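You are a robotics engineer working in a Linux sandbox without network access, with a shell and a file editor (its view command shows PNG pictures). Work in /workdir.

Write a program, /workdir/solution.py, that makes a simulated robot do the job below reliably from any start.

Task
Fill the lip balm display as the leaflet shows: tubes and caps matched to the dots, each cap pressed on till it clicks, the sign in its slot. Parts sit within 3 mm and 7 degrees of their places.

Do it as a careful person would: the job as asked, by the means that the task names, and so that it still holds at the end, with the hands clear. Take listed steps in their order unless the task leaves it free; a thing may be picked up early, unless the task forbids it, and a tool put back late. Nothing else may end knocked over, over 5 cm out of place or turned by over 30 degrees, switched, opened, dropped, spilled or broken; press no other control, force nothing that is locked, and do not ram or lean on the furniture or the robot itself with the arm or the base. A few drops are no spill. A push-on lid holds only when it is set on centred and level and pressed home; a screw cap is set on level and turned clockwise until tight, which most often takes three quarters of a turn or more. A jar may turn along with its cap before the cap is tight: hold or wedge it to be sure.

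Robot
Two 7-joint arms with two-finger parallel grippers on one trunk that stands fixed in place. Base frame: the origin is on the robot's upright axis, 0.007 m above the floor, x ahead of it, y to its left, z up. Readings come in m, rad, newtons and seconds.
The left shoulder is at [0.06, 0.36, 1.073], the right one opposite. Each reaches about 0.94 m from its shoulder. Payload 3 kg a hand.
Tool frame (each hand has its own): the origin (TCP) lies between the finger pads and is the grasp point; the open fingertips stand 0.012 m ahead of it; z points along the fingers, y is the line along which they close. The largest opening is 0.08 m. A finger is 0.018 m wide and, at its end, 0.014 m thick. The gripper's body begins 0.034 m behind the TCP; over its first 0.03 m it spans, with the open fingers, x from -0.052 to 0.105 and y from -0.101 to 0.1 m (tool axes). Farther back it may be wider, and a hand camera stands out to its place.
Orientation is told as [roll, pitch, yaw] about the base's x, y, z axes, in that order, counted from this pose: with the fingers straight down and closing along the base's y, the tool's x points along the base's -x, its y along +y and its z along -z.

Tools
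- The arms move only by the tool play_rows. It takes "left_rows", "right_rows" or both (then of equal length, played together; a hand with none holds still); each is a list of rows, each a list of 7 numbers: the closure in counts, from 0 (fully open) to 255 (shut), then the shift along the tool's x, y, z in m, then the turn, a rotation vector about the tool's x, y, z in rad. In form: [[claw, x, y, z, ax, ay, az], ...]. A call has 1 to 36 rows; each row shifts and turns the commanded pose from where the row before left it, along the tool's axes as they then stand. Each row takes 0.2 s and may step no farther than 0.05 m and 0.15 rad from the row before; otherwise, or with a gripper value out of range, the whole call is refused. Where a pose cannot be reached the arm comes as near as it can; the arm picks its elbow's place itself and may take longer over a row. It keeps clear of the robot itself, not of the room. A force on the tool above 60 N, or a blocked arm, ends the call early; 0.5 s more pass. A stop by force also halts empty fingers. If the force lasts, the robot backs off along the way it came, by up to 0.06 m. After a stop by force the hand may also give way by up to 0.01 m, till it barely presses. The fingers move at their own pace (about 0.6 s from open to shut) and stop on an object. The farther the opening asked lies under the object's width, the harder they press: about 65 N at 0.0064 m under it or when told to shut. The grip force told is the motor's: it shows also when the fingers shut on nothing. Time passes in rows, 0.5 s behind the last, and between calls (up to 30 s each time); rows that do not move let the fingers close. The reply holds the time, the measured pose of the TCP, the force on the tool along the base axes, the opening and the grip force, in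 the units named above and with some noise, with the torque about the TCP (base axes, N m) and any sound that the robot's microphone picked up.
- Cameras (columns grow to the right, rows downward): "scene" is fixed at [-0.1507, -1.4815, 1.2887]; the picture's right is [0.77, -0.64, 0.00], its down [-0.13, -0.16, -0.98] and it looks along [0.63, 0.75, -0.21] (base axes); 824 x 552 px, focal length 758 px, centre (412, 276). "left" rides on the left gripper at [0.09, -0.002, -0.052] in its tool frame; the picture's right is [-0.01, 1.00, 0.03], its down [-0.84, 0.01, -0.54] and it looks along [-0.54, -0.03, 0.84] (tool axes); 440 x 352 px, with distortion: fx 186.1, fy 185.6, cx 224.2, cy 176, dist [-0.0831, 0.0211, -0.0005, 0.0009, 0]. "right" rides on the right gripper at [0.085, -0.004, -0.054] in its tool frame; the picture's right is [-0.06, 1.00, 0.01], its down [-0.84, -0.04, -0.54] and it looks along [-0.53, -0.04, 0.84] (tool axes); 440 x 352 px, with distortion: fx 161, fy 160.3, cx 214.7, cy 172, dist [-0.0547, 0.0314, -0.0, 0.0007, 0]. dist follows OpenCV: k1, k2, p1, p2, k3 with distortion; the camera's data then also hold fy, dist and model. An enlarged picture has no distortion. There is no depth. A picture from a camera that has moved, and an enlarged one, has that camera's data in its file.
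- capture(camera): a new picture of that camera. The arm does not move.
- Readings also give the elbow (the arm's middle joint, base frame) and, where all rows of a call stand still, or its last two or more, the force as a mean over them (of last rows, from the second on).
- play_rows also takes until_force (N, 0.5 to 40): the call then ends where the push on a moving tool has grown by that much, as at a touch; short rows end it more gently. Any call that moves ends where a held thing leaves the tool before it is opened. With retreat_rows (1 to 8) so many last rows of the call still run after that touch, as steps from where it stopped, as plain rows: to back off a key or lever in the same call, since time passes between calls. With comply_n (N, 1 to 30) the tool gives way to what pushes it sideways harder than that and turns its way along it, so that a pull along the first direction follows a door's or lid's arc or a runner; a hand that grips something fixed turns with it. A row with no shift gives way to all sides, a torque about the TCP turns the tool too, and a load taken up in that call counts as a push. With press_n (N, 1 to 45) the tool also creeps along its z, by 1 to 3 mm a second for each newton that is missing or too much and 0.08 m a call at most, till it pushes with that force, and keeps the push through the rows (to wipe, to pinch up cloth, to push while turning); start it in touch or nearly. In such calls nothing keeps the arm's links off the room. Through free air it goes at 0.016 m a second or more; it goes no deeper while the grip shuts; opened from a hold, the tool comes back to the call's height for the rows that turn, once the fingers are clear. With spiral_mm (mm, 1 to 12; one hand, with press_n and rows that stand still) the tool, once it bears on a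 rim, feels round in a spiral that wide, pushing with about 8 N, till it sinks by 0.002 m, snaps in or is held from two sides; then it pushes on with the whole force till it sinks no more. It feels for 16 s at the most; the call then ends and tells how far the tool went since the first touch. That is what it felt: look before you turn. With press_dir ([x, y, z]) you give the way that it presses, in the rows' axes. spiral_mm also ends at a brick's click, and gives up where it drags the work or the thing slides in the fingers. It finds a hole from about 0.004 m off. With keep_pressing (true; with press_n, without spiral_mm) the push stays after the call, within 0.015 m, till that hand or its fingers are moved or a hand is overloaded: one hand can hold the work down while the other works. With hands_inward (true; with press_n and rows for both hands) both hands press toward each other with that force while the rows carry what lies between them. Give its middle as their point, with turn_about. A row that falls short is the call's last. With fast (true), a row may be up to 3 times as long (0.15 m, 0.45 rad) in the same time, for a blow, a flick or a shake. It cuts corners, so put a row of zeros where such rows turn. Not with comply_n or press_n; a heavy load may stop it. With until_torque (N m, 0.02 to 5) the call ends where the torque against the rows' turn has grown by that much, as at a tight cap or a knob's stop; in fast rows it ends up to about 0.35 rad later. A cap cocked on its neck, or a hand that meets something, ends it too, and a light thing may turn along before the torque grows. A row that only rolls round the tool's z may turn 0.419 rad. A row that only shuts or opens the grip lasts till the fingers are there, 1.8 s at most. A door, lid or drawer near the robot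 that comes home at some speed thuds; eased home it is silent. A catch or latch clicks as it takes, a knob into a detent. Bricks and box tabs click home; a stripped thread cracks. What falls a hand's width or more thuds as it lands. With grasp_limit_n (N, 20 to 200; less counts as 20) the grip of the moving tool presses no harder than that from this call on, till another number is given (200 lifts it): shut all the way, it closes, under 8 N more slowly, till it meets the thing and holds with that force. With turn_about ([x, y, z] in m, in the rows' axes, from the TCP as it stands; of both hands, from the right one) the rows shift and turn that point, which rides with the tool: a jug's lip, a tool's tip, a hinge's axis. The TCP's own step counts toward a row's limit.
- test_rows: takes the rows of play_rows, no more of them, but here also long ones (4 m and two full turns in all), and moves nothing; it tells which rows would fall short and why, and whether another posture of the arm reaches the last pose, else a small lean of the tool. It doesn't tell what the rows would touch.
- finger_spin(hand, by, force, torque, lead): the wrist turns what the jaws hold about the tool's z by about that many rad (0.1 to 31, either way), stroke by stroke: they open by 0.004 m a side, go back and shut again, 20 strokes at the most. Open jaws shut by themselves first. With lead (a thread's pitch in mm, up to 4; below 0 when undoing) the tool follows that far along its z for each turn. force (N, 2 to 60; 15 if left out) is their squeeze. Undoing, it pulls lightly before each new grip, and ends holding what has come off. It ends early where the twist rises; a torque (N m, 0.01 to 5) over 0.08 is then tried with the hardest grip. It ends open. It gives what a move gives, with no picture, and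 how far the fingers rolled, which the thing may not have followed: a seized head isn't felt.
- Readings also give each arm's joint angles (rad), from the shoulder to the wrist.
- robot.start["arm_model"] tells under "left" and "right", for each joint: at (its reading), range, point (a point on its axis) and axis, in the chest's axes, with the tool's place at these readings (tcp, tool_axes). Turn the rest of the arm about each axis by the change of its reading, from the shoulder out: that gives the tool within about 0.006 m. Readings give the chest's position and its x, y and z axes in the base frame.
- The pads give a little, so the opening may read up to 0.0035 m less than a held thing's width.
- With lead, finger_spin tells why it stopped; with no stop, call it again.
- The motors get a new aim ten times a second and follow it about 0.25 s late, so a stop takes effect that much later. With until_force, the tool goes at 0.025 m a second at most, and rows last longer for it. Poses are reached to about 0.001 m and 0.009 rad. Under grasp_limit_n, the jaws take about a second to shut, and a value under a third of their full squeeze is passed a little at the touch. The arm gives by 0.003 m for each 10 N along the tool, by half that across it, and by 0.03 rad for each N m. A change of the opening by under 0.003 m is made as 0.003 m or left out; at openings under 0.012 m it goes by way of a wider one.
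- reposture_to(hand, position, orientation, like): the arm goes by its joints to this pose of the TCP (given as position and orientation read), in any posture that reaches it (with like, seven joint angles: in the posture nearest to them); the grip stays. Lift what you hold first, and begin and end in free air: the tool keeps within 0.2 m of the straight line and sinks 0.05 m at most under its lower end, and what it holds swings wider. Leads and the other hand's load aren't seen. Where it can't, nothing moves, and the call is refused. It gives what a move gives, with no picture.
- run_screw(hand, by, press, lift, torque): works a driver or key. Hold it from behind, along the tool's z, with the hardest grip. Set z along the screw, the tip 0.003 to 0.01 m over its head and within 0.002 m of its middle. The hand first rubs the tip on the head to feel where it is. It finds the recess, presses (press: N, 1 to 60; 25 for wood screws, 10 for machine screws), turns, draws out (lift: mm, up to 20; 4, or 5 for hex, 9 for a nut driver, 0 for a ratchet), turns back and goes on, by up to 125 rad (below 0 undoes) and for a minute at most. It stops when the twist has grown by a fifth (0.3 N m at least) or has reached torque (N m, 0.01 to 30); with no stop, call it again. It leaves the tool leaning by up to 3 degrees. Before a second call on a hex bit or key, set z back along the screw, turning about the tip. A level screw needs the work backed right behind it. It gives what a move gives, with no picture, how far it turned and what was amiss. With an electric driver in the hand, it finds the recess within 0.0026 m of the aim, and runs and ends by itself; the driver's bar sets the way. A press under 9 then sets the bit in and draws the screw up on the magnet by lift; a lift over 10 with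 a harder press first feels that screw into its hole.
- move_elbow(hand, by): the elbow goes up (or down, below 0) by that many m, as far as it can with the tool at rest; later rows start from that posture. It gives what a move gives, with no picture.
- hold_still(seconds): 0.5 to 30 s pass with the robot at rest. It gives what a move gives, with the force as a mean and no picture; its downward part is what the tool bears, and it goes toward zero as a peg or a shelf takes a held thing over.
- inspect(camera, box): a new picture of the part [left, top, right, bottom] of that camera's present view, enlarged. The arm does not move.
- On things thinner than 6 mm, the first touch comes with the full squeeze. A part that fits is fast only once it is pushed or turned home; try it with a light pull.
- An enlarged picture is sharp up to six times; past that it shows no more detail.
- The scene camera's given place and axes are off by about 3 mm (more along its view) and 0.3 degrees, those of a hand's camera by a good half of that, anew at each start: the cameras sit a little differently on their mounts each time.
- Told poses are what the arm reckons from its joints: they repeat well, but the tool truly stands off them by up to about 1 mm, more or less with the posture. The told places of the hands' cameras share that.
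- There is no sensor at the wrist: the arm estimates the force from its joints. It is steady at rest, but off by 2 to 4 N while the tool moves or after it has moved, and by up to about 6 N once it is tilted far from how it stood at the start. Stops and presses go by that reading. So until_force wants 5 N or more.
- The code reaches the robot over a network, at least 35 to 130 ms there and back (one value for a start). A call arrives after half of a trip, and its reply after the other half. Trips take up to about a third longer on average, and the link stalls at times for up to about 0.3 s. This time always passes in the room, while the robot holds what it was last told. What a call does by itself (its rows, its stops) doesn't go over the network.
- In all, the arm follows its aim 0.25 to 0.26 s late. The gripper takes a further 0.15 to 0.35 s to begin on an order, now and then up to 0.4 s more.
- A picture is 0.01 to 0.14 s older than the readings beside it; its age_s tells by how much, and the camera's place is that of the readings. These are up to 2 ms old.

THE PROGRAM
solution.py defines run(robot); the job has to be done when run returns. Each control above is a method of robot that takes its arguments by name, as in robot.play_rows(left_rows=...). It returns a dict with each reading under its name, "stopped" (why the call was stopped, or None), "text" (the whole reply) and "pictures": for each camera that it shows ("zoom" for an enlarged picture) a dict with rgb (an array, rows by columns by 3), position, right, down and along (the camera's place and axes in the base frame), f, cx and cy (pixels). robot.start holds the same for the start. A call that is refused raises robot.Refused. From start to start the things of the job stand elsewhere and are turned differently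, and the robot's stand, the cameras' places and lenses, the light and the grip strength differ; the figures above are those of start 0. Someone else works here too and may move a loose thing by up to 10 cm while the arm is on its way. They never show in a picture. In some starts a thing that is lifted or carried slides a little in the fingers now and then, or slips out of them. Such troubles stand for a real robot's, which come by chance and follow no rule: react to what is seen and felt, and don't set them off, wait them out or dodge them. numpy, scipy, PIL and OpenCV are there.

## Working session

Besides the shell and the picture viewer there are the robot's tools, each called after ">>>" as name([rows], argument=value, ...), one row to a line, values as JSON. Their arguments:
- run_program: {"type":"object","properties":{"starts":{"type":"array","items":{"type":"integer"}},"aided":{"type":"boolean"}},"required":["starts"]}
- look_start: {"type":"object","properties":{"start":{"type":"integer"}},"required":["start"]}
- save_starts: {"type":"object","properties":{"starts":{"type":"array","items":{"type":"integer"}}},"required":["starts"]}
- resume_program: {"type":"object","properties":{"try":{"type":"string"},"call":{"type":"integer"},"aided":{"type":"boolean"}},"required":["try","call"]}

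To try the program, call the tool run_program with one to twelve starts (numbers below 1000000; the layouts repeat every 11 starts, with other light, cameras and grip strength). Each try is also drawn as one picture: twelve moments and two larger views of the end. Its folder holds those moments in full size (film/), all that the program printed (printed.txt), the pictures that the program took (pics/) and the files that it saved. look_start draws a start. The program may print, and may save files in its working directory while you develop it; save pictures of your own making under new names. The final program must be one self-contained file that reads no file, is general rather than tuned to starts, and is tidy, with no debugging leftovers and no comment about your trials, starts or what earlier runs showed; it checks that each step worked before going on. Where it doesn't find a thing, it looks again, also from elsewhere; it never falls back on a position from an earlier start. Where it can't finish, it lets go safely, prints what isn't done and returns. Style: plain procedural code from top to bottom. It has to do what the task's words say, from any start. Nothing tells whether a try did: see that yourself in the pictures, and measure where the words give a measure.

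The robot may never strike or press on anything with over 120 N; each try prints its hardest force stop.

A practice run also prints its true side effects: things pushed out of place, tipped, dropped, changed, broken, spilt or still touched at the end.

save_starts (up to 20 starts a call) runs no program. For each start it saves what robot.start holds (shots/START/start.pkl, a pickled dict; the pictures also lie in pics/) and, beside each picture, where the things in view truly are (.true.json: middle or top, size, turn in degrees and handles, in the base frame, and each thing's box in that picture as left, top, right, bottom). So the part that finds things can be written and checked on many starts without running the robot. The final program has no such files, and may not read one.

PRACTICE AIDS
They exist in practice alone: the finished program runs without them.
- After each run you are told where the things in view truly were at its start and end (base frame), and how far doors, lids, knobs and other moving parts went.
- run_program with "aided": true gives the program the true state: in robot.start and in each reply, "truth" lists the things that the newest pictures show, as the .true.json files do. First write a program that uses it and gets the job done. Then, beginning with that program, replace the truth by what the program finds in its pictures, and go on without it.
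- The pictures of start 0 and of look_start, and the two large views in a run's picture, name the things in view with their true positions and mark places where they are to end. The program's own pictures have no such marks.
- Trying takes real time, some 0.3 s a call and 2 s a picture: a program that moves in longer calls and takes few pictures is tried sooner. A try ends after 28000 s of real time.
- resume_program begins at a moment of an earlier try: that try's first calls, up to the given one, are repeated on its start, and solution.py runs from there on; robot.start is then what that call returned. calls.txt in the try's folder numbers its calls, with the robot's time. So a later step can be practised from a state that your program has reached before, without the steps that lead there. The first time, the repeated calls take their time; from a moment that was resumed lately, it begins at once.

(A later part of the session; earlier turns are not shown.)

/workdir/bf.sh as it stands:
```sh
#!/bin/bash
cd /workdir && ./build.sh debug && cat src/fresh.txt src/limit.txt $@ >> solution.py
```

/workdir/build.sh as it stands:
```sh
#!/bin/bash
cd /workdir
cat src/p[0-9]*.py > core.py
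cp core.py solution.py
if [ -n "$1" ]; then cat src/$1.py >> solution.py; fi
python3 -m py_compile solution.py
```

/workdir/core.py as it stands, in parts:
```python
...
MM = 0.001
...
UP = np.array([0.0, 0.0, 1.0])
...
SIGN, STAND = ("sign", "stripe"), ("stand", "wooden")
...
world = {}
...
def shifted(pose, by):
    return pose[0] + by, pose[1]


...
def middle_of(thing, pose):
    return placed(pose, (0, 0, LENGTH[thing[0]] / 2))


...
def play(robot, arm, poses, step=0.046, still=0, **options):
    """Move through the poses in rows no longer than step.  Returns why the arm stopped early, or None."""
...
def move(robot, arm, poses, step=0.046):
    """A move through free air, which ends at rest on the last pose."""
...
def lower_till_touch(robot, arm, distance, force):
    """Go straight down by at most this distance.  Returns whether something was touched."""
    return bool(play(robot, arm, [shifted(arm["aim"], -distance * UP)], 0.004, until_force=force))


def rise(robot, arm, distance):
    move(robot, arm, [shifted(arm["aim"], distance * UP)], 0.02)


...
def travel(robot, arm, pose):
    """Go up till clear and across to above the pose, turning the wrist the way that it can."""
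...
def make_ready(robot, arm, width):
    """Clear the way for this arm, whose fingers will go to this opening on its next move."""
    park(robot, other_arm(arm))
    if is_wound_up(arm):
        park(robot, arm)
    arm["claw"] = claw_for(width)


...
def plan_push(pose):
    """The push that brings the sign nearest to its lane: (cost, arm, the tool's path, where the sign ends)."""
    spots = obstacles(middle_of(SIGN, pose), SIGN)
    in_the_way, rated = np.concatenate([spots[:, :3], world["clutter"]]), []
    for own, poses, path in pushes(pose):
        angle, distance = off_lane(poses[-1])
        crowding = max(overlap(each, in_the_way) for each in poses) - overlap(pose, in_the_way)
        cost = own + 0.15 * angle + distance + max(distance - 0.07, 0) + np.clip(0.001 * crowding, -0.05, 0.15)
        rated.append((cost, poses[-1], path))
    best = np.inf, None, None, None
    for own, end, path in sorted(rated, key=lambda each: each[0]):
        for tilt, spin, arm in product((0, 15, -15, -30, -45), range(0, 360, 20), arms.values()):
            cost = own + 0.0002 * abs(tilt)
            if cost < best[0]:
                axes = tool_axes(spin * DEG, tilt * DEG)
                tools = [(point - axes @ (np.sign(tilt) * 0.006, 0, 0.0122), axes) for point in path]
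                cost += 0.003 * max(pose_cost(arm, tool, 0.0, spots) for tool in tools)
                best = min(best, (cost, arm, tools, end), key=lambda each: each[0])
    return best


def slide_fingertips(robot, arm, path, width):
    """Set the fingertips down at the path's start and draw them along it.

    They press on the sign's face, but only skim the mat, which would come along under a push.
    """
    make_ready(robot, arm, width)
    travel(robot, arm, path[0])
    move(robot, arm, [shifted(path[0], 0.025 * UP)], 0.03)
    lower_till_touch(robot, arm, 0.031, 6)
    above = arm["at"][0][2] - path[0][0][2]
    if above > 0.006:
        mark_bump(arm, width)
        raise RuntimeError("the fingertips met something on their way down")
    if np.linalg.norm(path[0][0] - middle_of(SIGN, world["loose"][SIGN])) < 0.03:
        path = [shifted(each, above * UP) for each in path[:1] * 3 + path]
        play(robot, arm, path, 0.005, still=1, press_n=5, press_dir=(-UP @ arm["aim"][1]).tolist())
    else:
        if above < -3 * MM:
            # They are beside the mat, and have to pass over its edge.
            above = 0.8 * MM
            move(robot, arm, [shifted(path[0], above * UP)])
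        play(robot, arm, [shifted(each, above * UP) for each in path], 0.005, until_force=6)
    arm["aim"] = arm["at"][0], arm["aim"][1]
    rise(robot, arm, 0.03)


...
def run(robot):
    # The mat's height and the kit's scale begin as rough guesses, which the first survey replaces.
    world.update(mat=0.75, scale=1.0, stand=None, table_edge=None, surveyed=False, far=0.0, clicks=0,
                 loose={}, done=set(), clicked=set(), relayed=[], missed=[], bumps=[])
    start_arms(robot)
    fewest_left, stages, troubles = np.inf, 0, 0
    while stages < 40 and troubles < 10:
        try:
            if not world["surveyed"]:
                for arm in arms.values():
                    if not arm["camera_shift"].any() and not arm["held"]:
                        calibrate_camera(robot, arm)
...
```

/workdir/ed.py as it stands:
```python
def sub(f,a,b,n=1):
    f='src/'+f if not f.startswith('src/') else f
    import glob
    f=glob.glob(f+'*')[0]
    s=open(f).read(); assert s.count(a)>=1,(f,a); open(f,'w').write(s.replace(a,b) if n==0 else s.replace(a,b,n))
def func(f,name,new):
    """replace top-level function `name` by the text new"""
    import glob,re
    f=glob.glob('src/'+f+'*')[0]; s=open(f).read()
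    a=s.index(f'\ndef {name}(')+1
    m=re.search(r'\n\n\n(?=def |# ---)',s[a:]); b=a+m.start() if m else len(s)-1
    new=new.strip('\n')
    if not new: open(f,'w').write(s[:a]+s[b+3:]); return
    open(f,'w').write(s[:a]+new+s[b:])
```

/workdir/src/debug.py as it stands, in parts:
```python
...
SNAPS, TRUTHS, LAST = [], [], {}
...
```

>>> resume_program(try="022_start28", call=543, aided=true)

```text
start 28: the program ran to its end; ended at 2720 s after 929 calls; force stops 0; side effects: none; picture: runs/044_start28/film.png
truly, at the start (base frame, m): lip balm display stand middle [0.785, 0.104, 0.767], turned -103.0 degrees; open lip balm tube middle [0.808, 0.308, 0.77], turned -42.0 degrees; open lip balm tube middle [0.805, 0.412, 0.77], turned 148.0 degrees; open lip balm tube middle [0.729, 0.369, 0.77], turned 146.0 degrees; open lip balm tube middle [0.801, 0.278, 0.77], turned -171.0 degrees; open lip balm tube middle [0.73, 0.318, 0.77], turned -125.0 degrees; open lip balm tube middle [0.734, 0.42, 0.77], turned -43.0 degrees; open lip balm tube middle [0.775, 0.385, 0.77], turned 174.0 degrees; header sign middle [0.887, -0.112, 0.781], turned 93.0 degrees; lip balm cap middle [0.825, -0.069, 0.748], turned -64.0 degrees; lip balm cap middle [0.753, -0.18, 0.748], turned -54.0 degrees; lip balm cap middle [0.779, -0.103, 0.748], turned 154.0 degrees; lip balm cap middle [0.803, -0.04, 0.748], turned 104.0 degrees; lip balm cap middle [0.751, -0.061, 0.748], turned 144.0 degrees; lip balm cap middle [0.812, -0.178, 0.748], turned -101.0 degrees; lip balm cap middle [0.806, -0.125, 0.748], turned -167.0 degrees
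truly, at the end (base frame, m): lip balm display stand middle [0.793, 0.047, 0.767], turned -105.0 degrees; open lip balm tube middle [0.819, 0.106, 0.796], turned 17.0 degrees; open lip balm tube middle [0.808, 0.065, 0.796], turned 77.0 degrees; open lip balm tube middle [0.797, 0.024, 0.796], turned -167.0 degrees; open lip balm tube middle [0.785, -0.017, 0.796], turned 177.0 degrees; open lip balm tube middle [0.772, 0.097, 0.781], turned 93.0 degrees; open lip balm tube middle [0.761, 0.056, 0.781], turned 5.0 degrees; open lip balm tube middle [0.75, 0.015, 0.781], turned -128.0 degrees; header sign middle [0.705, -0.298, 0.74], turned 98.0 degrees; lip balm cap middle [0.819, 0.106, 0.823], turned 67.0 degrees; lip balm cap middle [0.808, 0.065, 0.823], turned 48.0 degrees; lip balm cap middle [0.797, 0.024, 0.823], turned -168.0 degrees; lip balm cap middle [0.785, -0.017, 0.823], turned 121.0 degrees; lip balm cap middle [0.772, 0.097, 0.808], turned 123.0 degrees; lip balm cap middle [0.761, 0.056, 0.808], turned -144.0 degrees; lip balm cap middle [0.75, 0.015, 0.808], turned 154.0 degrees
[2720] Not done: sign
```

```bash
cd /workdir && cut -c1-260 runs/044_start28/log.txt | tail -n +2 | grep -E "plan_push|press" | uniq | head -24;  grep -E "recover_sign>slide_fingertips r" runs/044_start28/moves.txt | cut -c1-200 | head
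```

```text
[882] plan_push #13 [ 695.02 -299.1   739.56] head=3 slant=91 off=147,119 cost=0.504 right p=[ 627.97 -354.1   752.11] spin=120 tilt=15 stretch=0.521 -> [ 747.59 -349.55  752.11] expect [ 760.87 -275.37  739.56] head=37 slant=91 off=113,102
[936] plan_push #25 [ 697.74 -298.62  739.45] head=4 slant=90 off=146,118 cost=0.483 right p=[ 631.95 -355.02  752.11] spin=120 tilt=15 stretch=0.525 -> [ 751.44 -347.89  752.11] expect [ 763.06 -273.46  739.45] head=38 slant=90 off=112,101
[982] plan_push #37 [ 697.33 -298.63  740.21] head=4 slant=90 off=146,118 cost=0.478 right p=[ 632.55 -354.89  752.11] spin=100 tilt=15 stretch=0.509 -> [ 752.02 -347.44  752.11] expect [ 762.59 -273.3   740.21] head=38 slant=90 off=112,101
[1029] plan_push #49 [ 697.62 -298.62  739.23] head=4 slant=90 off=146,118 cost=0.482 right p=[ 631.86 -355.06  752.11] spin=120 tilt=15 stretch=0.524 -> [ 751.34 -347.86  752.11] expect [ 762.93 -273.43  739.23] head=38 slant=90 off=112,101
[1076] plan_push #61 [ 698.09 -298.62  739.78] head=4 slant=90 off=146,118 cost=0.473 right p=[ 633.53 -355.11  752.11] spin=100 tilt=15 stretch=0.510 -> [ 752.97 -347.23  752.11] expect [ 763.26 -273.06  739.78] head=38 slant=90 off=112,101
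[1122] plan_push #73 [ 698.51 -298.59  739.24] head=4 slant=90 off=146,118 cost=0.472 right p=[ 633.87 -355.    752.11] spin=100 tilt=15 stretch=0.511 -> [ 753.32 -347.27  752.11] expect [ 763.7  -273.1   739.24] head=38 slant=90 off=112,101
[1168] plan_push #85 [ 698.6  -298.52  739.29] head=4 slant=90 off=146,118 cost=0.471 right p=[ 634.05 -355.02  752.11] spin=100 tilt=15 stretch=0.511 -> [ 753.49 -347.12  752.11] expect [ 763.76 -272.94  739.29] head=38 slant=90 off=112,101
[1216] plan_push #97 [ 698.5  -298.52  738.83] head=4 slant=90 off=146,118 cost=0.471 right p=[ 633.9  -354.97  752.11] spin=100 tilt=15 stretch=0.511 -> [ 753.35 -347.17  752.11] expect [ 763.68 -273.    738.83] head=38 slant=90 off=112,101
[1262] plan_push #109 [ 698.23 -298.5   739.68] head=4 slant=90 off=146,118 cost=0.472 right p=[ 633.69 -355.02  752.11] spin=100 tilt=15 stretch=0.510 -> [ 753.13 -347.09  752.11] expect [ 763.38 -272.91  739.68] head=38 slant=90 off=112,101
[1307] plan_push #121 [ 698.16 -298.48  739.72] head=4 slant=90 off=146,118 cost=0.475 right p=[ 633.66 -355.03  752.11] spin=100 tilt=15 stretch=0.510 -> [ 753.1  -347.03  752.11] expect [ 763.3  -272.85  739.72] head=39 slant=90 off=111,101
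[1353] plan_push #133 [ 698.07 -298.62  739.77] head=4 slant=90 off=146,118 cost=0.475 right p=[ 633.54 -355.16  752.11] spin=100 tilt=15 stretch=0.510 -> [ 752.98 -347.2   752.11] expect [ 763.21 -273.02  739.77] head=38 slant=90 off=112,101
[1398] plan_push #145 [ 698.51 -298.43  739.06] head=4 slant=90 off=146,118 cost=0.470 right p=[ 633.95 -354.92  752.11] spin=100 tilt=15 stretch=0.511 -> [ 753.39 -347.04  752.11] expect [ 763.68 -272.87  739.06] head=38 slant=90 off=112,101
[1442] plan_push #157 [ 698.34 -298.51  740.06] head=4 slant=90 off=146,118 cost=0.472 right p=[ 633.88 -355.11  752.11] spin=100 tilt=15 stretch=0.511 -> [ 753.3  -347.02  752.11] expect [ 763.46 -272.83  740.06] head=39 slant=90 off=111,101
[1486] plan_push #169 [ 698.49 -298.44  739.33] head=4 slant=90 off=146,118 cost=0.472 right p=[ 633.86 -354.86  752.11] spin=100 tilt=15 stretch=0.511 -> [ 753.31 -347.11  752.11] expect [ 763.68 -272.94  739.33] head=38 slant=90 off=112,101
[1530] plan_push #181 [ 698.03 -298.4   740.02] head=4 slant=90 off=146,118 cost=0.470 right p=[ 633.54 -354.98  752.11] spin=100 tilt=15 stretch=0.510 -> [ 752.98 -346.94  752.11] expect [ 763.16 -272.76  740.02] head=39 slant=90 off=111,101
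[1574] plan_push #193 [ 698.18 -298.49  739.62] head=4 slant=90 off=146,118 cost=0.475 right p=[ 633.59 -354.96  752.11] spin=100 tilt=15 stretch=0.510 -> [ 753.04 -347.12  752.11] expect [ 763.35 -272.95  739.62] head=38 slant=90 off=112,101
[1619] plan_push #205 [ 698.26 -298.53  739.71] head=4 slant=89 off=146,118 cost=0.471 right p=[ 633.69 -355.02  752.11] spin=100 tilt=15 stretch=0.510 -> [ 753.13 -347.15  752.11] expect [ 763.42 -272.97  739.71] head=38 slant=89 off=112,101
[1664] plan_push #217 [ 698.38 -298.5   739.6 ] head=4 slant=90 off=146,118 cost=0.471 right p=[ 633.86 -355.03  752.11] spin=100 tilt=15 stretch=0.511 -> [ 753.3  -347.07  752.11] expect [ 763.53 -272.89  739.6 ] head=38 slant=90 off=112,101
[1708] plan_push #229 [ 698.24 -298.46  739.62] head=4 slant=90 off=146,118 cost=0.470 right p=[ 633.72 -355.    752.11] spin=100 tilt=15 stretch=0.510 -> [ 753.16 -347.03  752.11] expect [ 763.39 -272.85  739.62] head=38 slant=90 off=112,101
[1753] plan_push #241 [ 698.37 -298.54  739.81] head=4 slant=90 off=146,118 cost=0.470 right p=[ 633.84 -355.06  752.11] spin=100 tilt=15 stretch=0.511 -> [ 753.28 -347.13  752.11] expect [ 763.53 -272.95  739.81] head=38 slant=90 off=112,101
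[1799] plan_push #253 [ 698.5  -298.49  740.04] head=4 slant=90 off=146,118 cost=0.471 right p=[ 633.92 -354.95  752.11] spin=100 tilt=15 stretch=0.511 -> [ 753.36 -347.12  752.11] expect [ 763.68 -272.95  740.04] head=38 slant=90 off=112,101
[1843] plan_push #265 [ 698.38 -298.64  739.12] head=4 slant=89 off=146,118 cost=0.471 right p=[ 632.9  -355.38  752.11] spin=120 tilt=15 stretch=0.526 -> [ 752.35 -347.63  752.11] expect [ 763.58 -273.15  739.12] head=38 slant=89 off=112,101
[1889] plan_push #277 [ 698.17 -298.6   739.58] head=4 slant=90 off=146,118 cost=0.476 right p=[ 633.58 -355.06  752.11] spin=100 tilt=15 stretch=0.510 -> [ 753.03 -347.24  752.11] expect [ 763.35 -273.07  739.58] head=38 slant=90 off=112,101
[1934] plan_push #289 [ 698.56 -298.53  739.5 ] head=4 slant=90 off=146,118 cost=0.470 right p=[ 634.03 -355.06  752.11] spin=100 tilt=15 stretch=0.511 -> [ 753.47 -347.1   752.11] expect [ 763.71 -272.92  739.5 ] head=38 slant=90 off=112,101
[919.5] work_on>recover_sign>slide_fingertips r at=[ 643.  -353.2  753.5] miss=[-104.59   -3.65    0.2 ] [-0.3  0.   0.1] F=[ 1.   3.8 -0.4] T=[-0.42  0.06  0.16] w=0.0 g=23.0 q=[-0.3   0.72  0.28  1.
[966.2] work_on>recover_sign>slide_fingertips r at=[ 633.7 -354.5  753.5] miss=[-117.74   -6.61    0.3 ] [-0.4 -0.   0.3] F=[ 1.5  2.5 -0.4] T=[-0.39  0.28  0.02] w=0.0 g=23.6 q=[-0.39  0.72  0.36  1.
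[1012.1] work_on>recover_sign>slide_fingertips r at=[ 634.7 -355.2  753. ] miss=[-117.32   -7.76    0.1 ] [-0.2 -0.   0.1] F=[0.9 3.8 1.2] T=[-0.42  0.16  0.07] w=0.0 g=31.5 q=[-0.45  0.71  0.4   2.04
[1058.4] work_on>recover_sign>slide_fingertips r at=[ 642.1 -354.   753.4] miss=[-109.24   -6.14    0.3 ] [-0.1  0.  -0.1] F=[1.7 2.7 1.4] T=[-0.33  0.19  0.1 ] w=0.0 g=31.6 q=[-0.53  0.78  0.49  1.94
[1106.1] work_on>recover_sign>slide_fingertips r at=[ 637.6 -353.7  753. ] miss=[-115.37   -6.47    0.5 ] [-0.1  0.1  0. ] F=[-0.1  4.1  1. ] T=[-0.45  0.21  0.  ] w=0.0 g=0.1 q=[-0.57  0.76  0.52  2.
[1151.5] work_on>recover_sign>slide_fingertips r at=[ 635.8 -354.4  753. ] miss=[-117.52   -7.13    0.4 ] [-0.3 -0.2 -0.1] F=[1.3 3.7 1. ] T=[-0.41  0.2  -0.02] w=0.0 g=22.5 q=[-0.64  0.78  0.57  2.03
[1198.9] work_on>recover_sign>slide_fingertips r at=[ 640.4 -354.5  752.9] miss=[-113.09   -7.38    0.2 ] [-0.2  0.  -0.1] F=[1.6 3.6 0.3] T=[-0.38  0.22  0.19] w=0.0 g=31.9 q=[-0.68  0.82  0.62  2.  
[1246.0] work_on>recover_sign>slide_fingertips r at=[ 635.6 -354.9  753. ] miss=[-117.75   -7.73    0.1 ] [-0.1 -0.  -0.1] F=[1.3 2.8 0.3] T=[-0.33  0.19  0.04] w=0.0 g=22.5 q=[-0.74  0.84  0.67  2.01
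[1291.3] work_on>recover_sign>slide_fingertips r at=[ 636.1 -354.8  753.2] miss=[-117.03   -7.71    0.3 ] [-0.2  0.1 -0.1] F=[1.3 3.1 1.1] T=[-0.3   0.12  0.  ] w=0.0 g=17.4 q=[-0.79  0.87  0.72  2.  
[1337.0] work_on>recover_sign>slide_fingertips r at=[ 635.9 -355.1  753.1] miss=[-117.2    -8.07    0.3 ] [-0.3 -0.2  0.1] F=[1.7 3.3 0.4] T=[-0.4   0.27  0.04] w=0.0 g=31.8 q=[-0.82  0.9   0.75  2.  
```

```bash
cd /workdir && grep -E "slide_fing" runs/044_start28/moves.txt | sed 's/q=.*z of[^"]*"//' | cut -c1-400 | head -16; grep -E "recover_sign>slide_fingertips r" runs/044_start28/moves.txt | cut -c1-140 | tail -22
```

```text
[915.3] recover_sign>slide_fingertips>move r at=[ 628.2 -355.2  777.3] miss=[ 0.23 -1.1   0.19] [-0.3  0.   0.1] F=[0.3 2.9 0.8] T=[-0.5   0.23  0.18] w=0.0 g=22.7 , 'head pan, tilt: [0.07, 0.716]']
[917.6] recover_sign>slide_fingertips>lower_till_touch r at=[ 628.  -354.2  753.3] miss=[-0.2  1.   7. ] [-0.3  0.   0.1] F=[1.1 3.7 0.7] T=[-0.68  0.17  0.3 ] w=0.0 g=22.3 , 'head pan, tilt: [0.07, 0.716]', "stopped in row 8 (right hand): the force on the tool changed by as much as was asked; the commanded pose now lies on the row's line, as far along as the tool got"]
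[919.5] work_on>recover_sign>slide_fingertips r at=[ 643.  -353.2  753.5] miss=[-104.59   -3.65    0.2 ] [-0.3  0.   0.1] F=[ 1.   3.8 -0.4] T=[-0.42  0.06  0.16] w=0.0 g=23.0 , 'head pan, tilt: [0.07, 0.716]', "stopped in row 6 (right hand): the force on the tool changed by as much as was asked; the commanded pose now lies on the row's line, as far along as the tool got"]
[921.0] slide_fingertips>rise>move r at=[ 643.3 -354.3  783. ] miss=[ 0.3 -1.1 -0.5] [-0.3  0.   0.1] F=[ 1.2  3.5 -1.1] T=[-0.47  0.12  0.16] w=0.0 g=22.9 , 'head pan, tilt: [0.07, 0.716]']
[962.6] recover_sign>slide_fingertips>move r at=[ 632.2 -355.9  776.5] miss=[ 0.25 -0.88 -0.61] [-0.4 -0.   0.3] F=[1.5 2.9 0.2] T=[-0.31  0.05  0.29] w=0.0 g=23.3 , 'head pan, tilt: [0.07, 0.716]']
[964.8] recover_sign>slide_fingertips>lower_till_touch r at=[ 631.9 -356.5  753.2] miss=[-0.3 -0.6  7.7] [-0.4 -0.   0.3] F=[1.4 2.1 0.7] T=[-0.34  0.14 -0.02] w=0.0 g=24.0 , 'head pan, tilt: [0.07, 0.716]', "stopped in row 8 (right hand): the force on the tool changed by as much as was asked; the commanded pose now lies on the row's line, as far along as the tool got"]
[966.2] work_on>recover_sign>slide_fingertips r at=[ 633.7 -354.5  753.5] miss=[-117.74   -6.61    0.3 ] [-0.4 -0.   0.3] F=[ 1.5  2.5 -0.4] T=[-0.39  0.28  0.02] w=0.0 g=23.6 , 'head pan, tilt: [0.07, 0.716]', "stopped in row 3 (right hand): the force on the tool changed by as much as was asked; the commanded pose now lies on the row's line, as far along as the tool got"]
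[967.6] slide_fingertips>rise>move r at=[ 634.1 -354.   783.3] miss=[ 0.4  0.5 -0.2] [-0.4 -0.   0.3] F=[ 2.1  3.2 -0.5] T=[-0.54  0.3   0.06] w=0.0 g=23.8 , 'head pan, tilt: [0.07, 0.716]']
[1008.4] recover_sign>slide_fingertips>move r at=[ 632.4 -355.3  776.9] miss=[-0.15 -0.41 -0.21] [-0.1 -0.   0.1] F=[1.5 3.9 0.4] T=[-0.48  0.32  0.1 ] w=0.0 g=32.0 , 'head pan, tilt: [0.07, 0.716]']
[1010.7] recover_sign>slide_fingertips>lower_till_touch r at=[ 632.8 -355.3  752.9] miss=[ 0.25 -0.41  6.79] [-0.2 -0.   0.1] F=[1.3 4.4 1. ] T=[-0.55  0.17  0.28] w=0.0 g=32.2 , 'head pan, tilt: [0.07, 0.716]', "stopped in row 8 (right hand): the force on the tool changed by as much as was asked; the commanded pose now lies on the row's line, as far along as the tool got"]
[1012.1] work_on>recover_sign>slide_fingertips r at=[ 634.7 -355.2  753. ] miss=[-117.32   -7.76    0.1 ] [-0.2 -0.   0.1] F=[0.9 3.8 1.2] T=[-0.42  0.16  0.07] w=0.0 g=31.5 , 'head pan, tilt: [0.07, 0.716]', "stopped in row 4 (right hand): the force on the tool changed by as much as was asked; the commanded pose now lies on the row's line, as far along as the tool got"]
[1013.5] slide_fingertips>rise>move r at=[ 634.5 -354.5  783.4] miss=[-0.2  0.7  0.4] [-0.2 -0.   0.1] F=[ 0.6  4.  -0.6] T=[-0.39 -0.01 -0.02] w=0.0 g=31.6 , 'head pan, tilt: [0.07, 0.716]']
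[1054.5] recover_sign>slide_fingertips>move r at=[ 631.6 -356.   776.6] miss=[-0.26 -0.94 -0.51] [-0.1  0.  -0.1] F=[0.8 3.3 2. ] T=[-0.55  0.08  0.33] w=0.0 g=31.6 , 'head pan, tilt: [0.07, 0.716]']
[1056.7] recover_sign>slide_fingertips>lower_till_touch r at=[ 631.9 -356.2  753.1] miss=[ 0.3 -0.2  7.5] [-0.1  0.  -0.1] F=[0.3 4.  1.5] T=[-0.56  0.    0.29] w=0.0 g=31.8 , 'head pan, tilt: [0.07, 0.716]', "stopped in row 8 (right hand): the force on the tool changed by as much as was asked; the commanded pose now lies on the row's line, as far along as the tool got"]
[1058.4] work_on>recover_sign>slide_fingertips r at=[ 642.1 -354.   753.4] miss=[-109.24   -6.14    0.3 ] [-0.1  0.  -0.1] F=[1.7 2.7 1.4] T=[-0.33  0.19  0.1 ] w=0.0 g=31.6 , 'head pan, tilt: [0.07, 0.716]', "stopped in row 5 (right hand): the force on the tool changed by as much as was asked; the commanded pose now lies on the row's line, as far along as the tool got"]
[1059.9] slide_fingertips>rise>move r at=[ 642.1 -353.2  783.6] miss=[0.  0.8 0.2] [-0.1  0.  -0.1] F=[ 1.   3.9 -0.6] T=[-0.53  0.2   0.09] w=0.0 g=31.9 , 'head pan, tilt: [0.07, 0.716]']
[1782.0] work_on>recover_sign>slide_fingertips r at=[ 635.1 -354.7  752.8] miss=[-118.18   -7.57    0.3 ] [-0.2 -0.   0.1] F=[0.2 3.1 0.6] T
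[1827.3] work_on>recover_sign>slide_fingertips r at=[ 637.3 -354.5  753.4] miss=[-116.06   -7.38    1.  ] [-0.1  0.1  0. ] F=[0.4 3.6 1.6] T
[1871.6] work_on>recover_sign>slide_fingertips r at=[ 642.2 -353.6  753.7] miss=[-110.15   -5.97    0.4 ] [-0.2 -0.1  0.2] F=[ 0.5  2.9 -0.2
[1916.8] work_on>recover_sign>slide_fingertips r at=[ 636.  -355.6  753. ] miss=[-117.03   -8.36    0.4 ] [-0.3 -0.1  0.1] F=[-0.1  3.8 -0.3
[1961.5] work_on>recover_sign>slide_fingertips r at=[ 643.8 -354.5  753.2] miss=[-109.67   -7.4     0.3 ] [-0.1 -0.1  0.1] F=[0.  3.1 3. ] T
[2004.6] work_on>recover_sign>slide_fingertips r at=[ 641.7 -353.9  753.2] miss=[-112.38   -7.35    0.9 ] [-0.3  0.1  0.1] F=[-0.6  4.3  2.5
[2048.2] work_on>recover_sign>slide_fingertips r at=[ 638.3 -354.8  752.8] miss=[-116.17   -8.34    0.4 ] [-0.1 -0.  -0.1] F=[0.1 3.4 1.6] T
[2092.5] work_on>recover_sign>slide_fingertips r at=[ 651.5 -355.1  752.8] miss=[-102.89   -8.62    0.1 ] [-0.2 -0.  -0.1] F=[-1.1  3.9  1.8
[2135.0] work_on>recover_sign>slide_fingertips r at=[ 644.2 -358.   752.2] miss=[-117.32  -15.35    0.3 ] [-0.3  0.1 -0. ] F=[-0.4  3.1 -0.3
[2178.3] work_on>recover_sign>slide_fingertips r at=[ 644.3 -357.7  752.2] miss=[-117.85  -15.14    0.2 ] [-0.3  0.1 -0. ] F=[-0.2  3.3  1.2
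[2222.3] work_on>recover_sign>slide_fingertips r at=[ 644.3 -357.5  752.3] miss=[-117.58  -14.82    0.3 ] [-0.1 -0.1 -0.2] F=[-2.2  5.2  0.8
[2267.8] work_on>recover_sign>slide_fingertips r at=[ 649.5 -356.5  752.3] miss=[-112.37  -13.98    0.2 ] [-0.2 -0.   0.1] F=[-0.1  3.7  1.4
[2311.9] work_on>recover_sign>slide_fingertips r at=[ 643.9 -357.6  752.2] miss=[-117.69  -14.95    0.4 ] [-0.1 -0.1 -0. ] F=[ 0.2  2.7 -0.4
[2355.7] work_on>recover_sign>slide_fingertips r at=[ 643.8 -357.2  752.3] miss=[-118.03  -14.58    0.5 ] [-0.2  0.1  0.1] F=[-0.1  4.  -1.2
[2399.4] work_on>recover_sign>slide_fingertips r at=[ 643.4 -357.5  752.1] miss=[-118.3   -14.84    0.1 ] [-0.2 -0.   0.2] F=[-1.6  4.9 -0.2
[2444.3] work_on>recover_sign>slide_fingertips r at=[ 648.3 -356.4  752.4] miss=[-113.52  -13.81    0.6 ] [-0.2  0.1 -0. ] F=[-1.3  4.7  0.8
[2488.4] work_on>recover_sign>slide_fingertips r at=[ 648.9 -356.8  752.1] miss=[-112.92  -14.15    0.3 ] [-0.2 -0.1 -0.2] F=[0.9 3.6 3. ] T
[2531.6] work_on>recover_sign>slide_fingertips r at=[ 650.5 -356.1  752.3] miss=[-111.54  -13.27    0.3 ] [-0.4  0.  -0. ] F=[0.  3.8 3.3] T
[2575.8] work_on>recover_sign>slide_fingertips r at=[ 649.4 -356.8  752.6] miss=[-113.36  -14.39    0.8 ] [-0.3 -0.2  0. ] F=[-1.   3.7  0.9
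[2620.9] work_on>recover_sign>slide_fingertips r at=[ 650.6 -356.1  752.5] miss=[-112.06  -13.63    0.4 ] [-0.1 -0.1 -0.3] F=[0.5 3.2 1.5] T
[2664.4] work_on>recover_sign>slide_fingertips r at=[ 645.5 -357.2  752.2] miss=[-116.09  -14.37    0.4 ] [-0.2  0.1 -0.1] F=[0.4 4.2 1.1] T
[2710.6] work_on>recover_sign>slide_fingertips r at=[ 643.6 -358.   751.7] miss=[-118.24  -15.36    0.1 ] [-0.3 -0.2 -0. ] F=[0.4 5.3 1.8] T
```

```bash
cd /workdir && python3 - <<'E'
from ed import *
func('p8_t','slide_fingertips','''def slide_fingertips(robot, arm, path, width):
    """Set the fingertips down at the path's start and draw them along it.

    They press on the sign's face, but only skim the mat, which would come along under a push.
    """
    make_ready(robot, arm, width)
    travel(robot, arm, path[0])
    move(robot, arm, [shifted(path[0], 0.025 * UP)], 0.03)
    world["pushed"].append(path[0][0])
    lower_till_touch(robot, arm, 0.031, 6)
    above = arm["at"][0][2] - path[0][0][2]
    if above > 0.006:
        raise RuntimeError("the fingertips met something on their way down")
    if np.linalg.norm(path[0][0] - middle_of(SIGN, world["loose"][SIGN])) < 0.03:
        path = [shifted(each, above * UP) for each in path[:1] * 3 + path]
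        play(robot, arm, path, 0.005, still=1, press_n=5, press_dir=(-UP @ arm["aim"][1]).tolist())
    else:
        # Fingertips that came down beside the mat have to pass over its edge.
        path = [shifted(each, (above * (above > -3 * MM) + 0.7 * MM) * UP) for each in path]
        play(robot, arm, path, 0.005, until_force=7)
    arm["aim"] = arm["at"][0], arm["aim"][1]
    rise(robot, arm, 0.03)''')
sub('p8_t',"""        cost = own + 0.15 * angle + distance + max(distance - 0.07, 0) + np.clip(0.001 * crowding, -0.05, 0.15)
        rated.append((cost, poses[-1], path))""",
"""        repeats = sum(np.linalg.norm((start - path[0])[:2]) < 0.015 for start in world["pushed"])
        own += 0.15 * angle + distance + max(distance - 0.07, 0) + np.clip(0.001 * crowding, -0.05, 0.15)
        rated.append((own + 0.08 * repeats, poses[-1], path))""")
sub('p9',"missed=[], bumps=[])","missed=[], bumps=[], pushed=[])")
E
cat >> src/limit.txt <<'E'
_recover_sign = recover_sign
def recover_sign(robot):
    LAST['pushes'] = LAST.get('pushes', 0) + 1
    if LAST['pushes'] > 16: raise SystemExit
    _recover_sign(robot)
E
./bf.sh
```

```text
(no output)
```

>>> resume_program(try="022_start28", call=543, aided=true)

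```text
start 28: the program ran to its end; ended at 1379 s after 250 calls; force stops 0; side effects: none; picture: runs/045_start28/film.png
truly, at the start (base frame, m): lip balm display stand middle [0.785, 0.104, 0.767], turned -103.0 degrees; open lip balm tube middle [0.808, 0.308, 0.77], turned -42.0 degrees; open lip balm tube middle [0.805, 0.412, 0.77], turned 148.0 degrees; open lip balm tube middle [0.729, 0.369, 0.77], turned 146.0 degrees; open lip balm tube middle [0.801, 0.278, 0.77], turned -171.0 degrees; open lip balm tube middle [0.73, 0.318, 0.77], turned -125.0 degrees; open lip balm tube middle [0.734, 0.42, 0.77], turned -43.0 degrees; open lip balm tube middle [0.775, 0.385, 0.77], turned 174.0 degrees; header sign middle [0.887, -0.112, 0.781], turned 93.0 degrees; lip balm cap middle [0.825, -0.069, 0.748], turned -64.0 degrees; lip balm cap middle [0.753, -0.18, 0.748], turned -54.0 degrees; lip balm cap middle [0.779, -0.103, 0.748], turned 154.0 degrees; lip balm cap middle [0.803, -0.04, 0.748], turned 104.0 degrees; lip balm cap middle [0.751, -0.061, 0.748], turned 144.0 degrees; lip balm cap middle [0.812, -0.178, 0.748], turned -101.0 degrees; lip balm cap middle [0.806, -0.125, 0.748], turned -167.0 degrees
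truly, at the end (base frame, m): lip balm display stand middle [0.792, 0.047, 0.767], turned -105.0 degrees; open lip balm tube middle [0.819, 0.106, 0.796], turned 17.0 degrees; open lip balm tube middle [0.807, 0.065, 0.796], turned 77.0 degrees; open lip balm tube middle [0.796, 0.024, 0.796], turned -167.0 degrees; open lip balm tube middle [0.785, -0.017, 0.796], turned 177.0 degrees; open lip balm tube middle [0.772, 0.097, 0.781], turned 93.0 degrees; open lip balm tube middle [0.761, 0.056, 0.781], turned 5.0 degrees; open lip balm tube middle [0.749, 0.015, 0.781], turned -128.0 degrees; header sign middle [0.835, 0.037, 0.821], turned -105.0 degrees; lip balm cap middle [0.819, 0.106, 0.823], turned 67.0 degrees; lip balm cap middle [0.807, 0.065, 0.823], turned 48.0 degrees; lip balm cap middle [0.796, 0.024, 0.823], turned -168.0 degrees; lip balm cap middle [0.785, -0.017, 0.823], turned 121.0 degrees; lip balm cap middle [0.772, 0.097, 0.808], turned 123.0 degrees; lip balm cap middle [0.761, 0.056, 0.808], turned -144.0 degrees; lip balm cap middle [0.749, 0.015, 0.808], turned 154.0 degrees
[1379] The display is filled.
```

```bash
cd /workdir && cp -r src src_bak9 && cat build.sh && ./build.sh && wc -l core.py solution.py && awk 'length>120 {print FILENAME": "FNR": "$0}' src/p*.py
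```

```text
#!/bin/bash
cd /workdir
cat src/p[0-9]*.py > core.py
cp core.py solution.py
if [ -n "$1" ]; then cat src/$1.py >> solution.py; fi
python3 -m py_compile solution.py
  2258 core.py
  2258 solution.py
  4516 total
src/p4_vision.py: 127:     return centre + radius * spokes, spokes if outward is None else np.broadcast_to(outward, spokes.shape), inside, along
src/p4_vision.py: 322:     strokes = [line(*placed(pose, [(face, 2 - half, level), (face, half - 2, level)]), *rest) for level, *rest in levels]
src/p5_find.py: 162:         pose, turning = (pose[0], axes_along(pose[1][:, 2])), (0.15, 0.01 if height_known and steepness < 0.03 else 0.15, 0)
src/p8_tfallen.py: 101:     if lower_till_touch(robot, arm, 0.035, 6) or not play(robot, arm, [shifted(start, (0.17, 0, 0))], 0.003, until_force=7):
src/p8_tfallen.py: 114:     if lower_till_touch(robot, arm, arm["aim"][0][2] - start[0][2], 12) or play(robot, arm, [grasp], 0.004, until_force=8):
```

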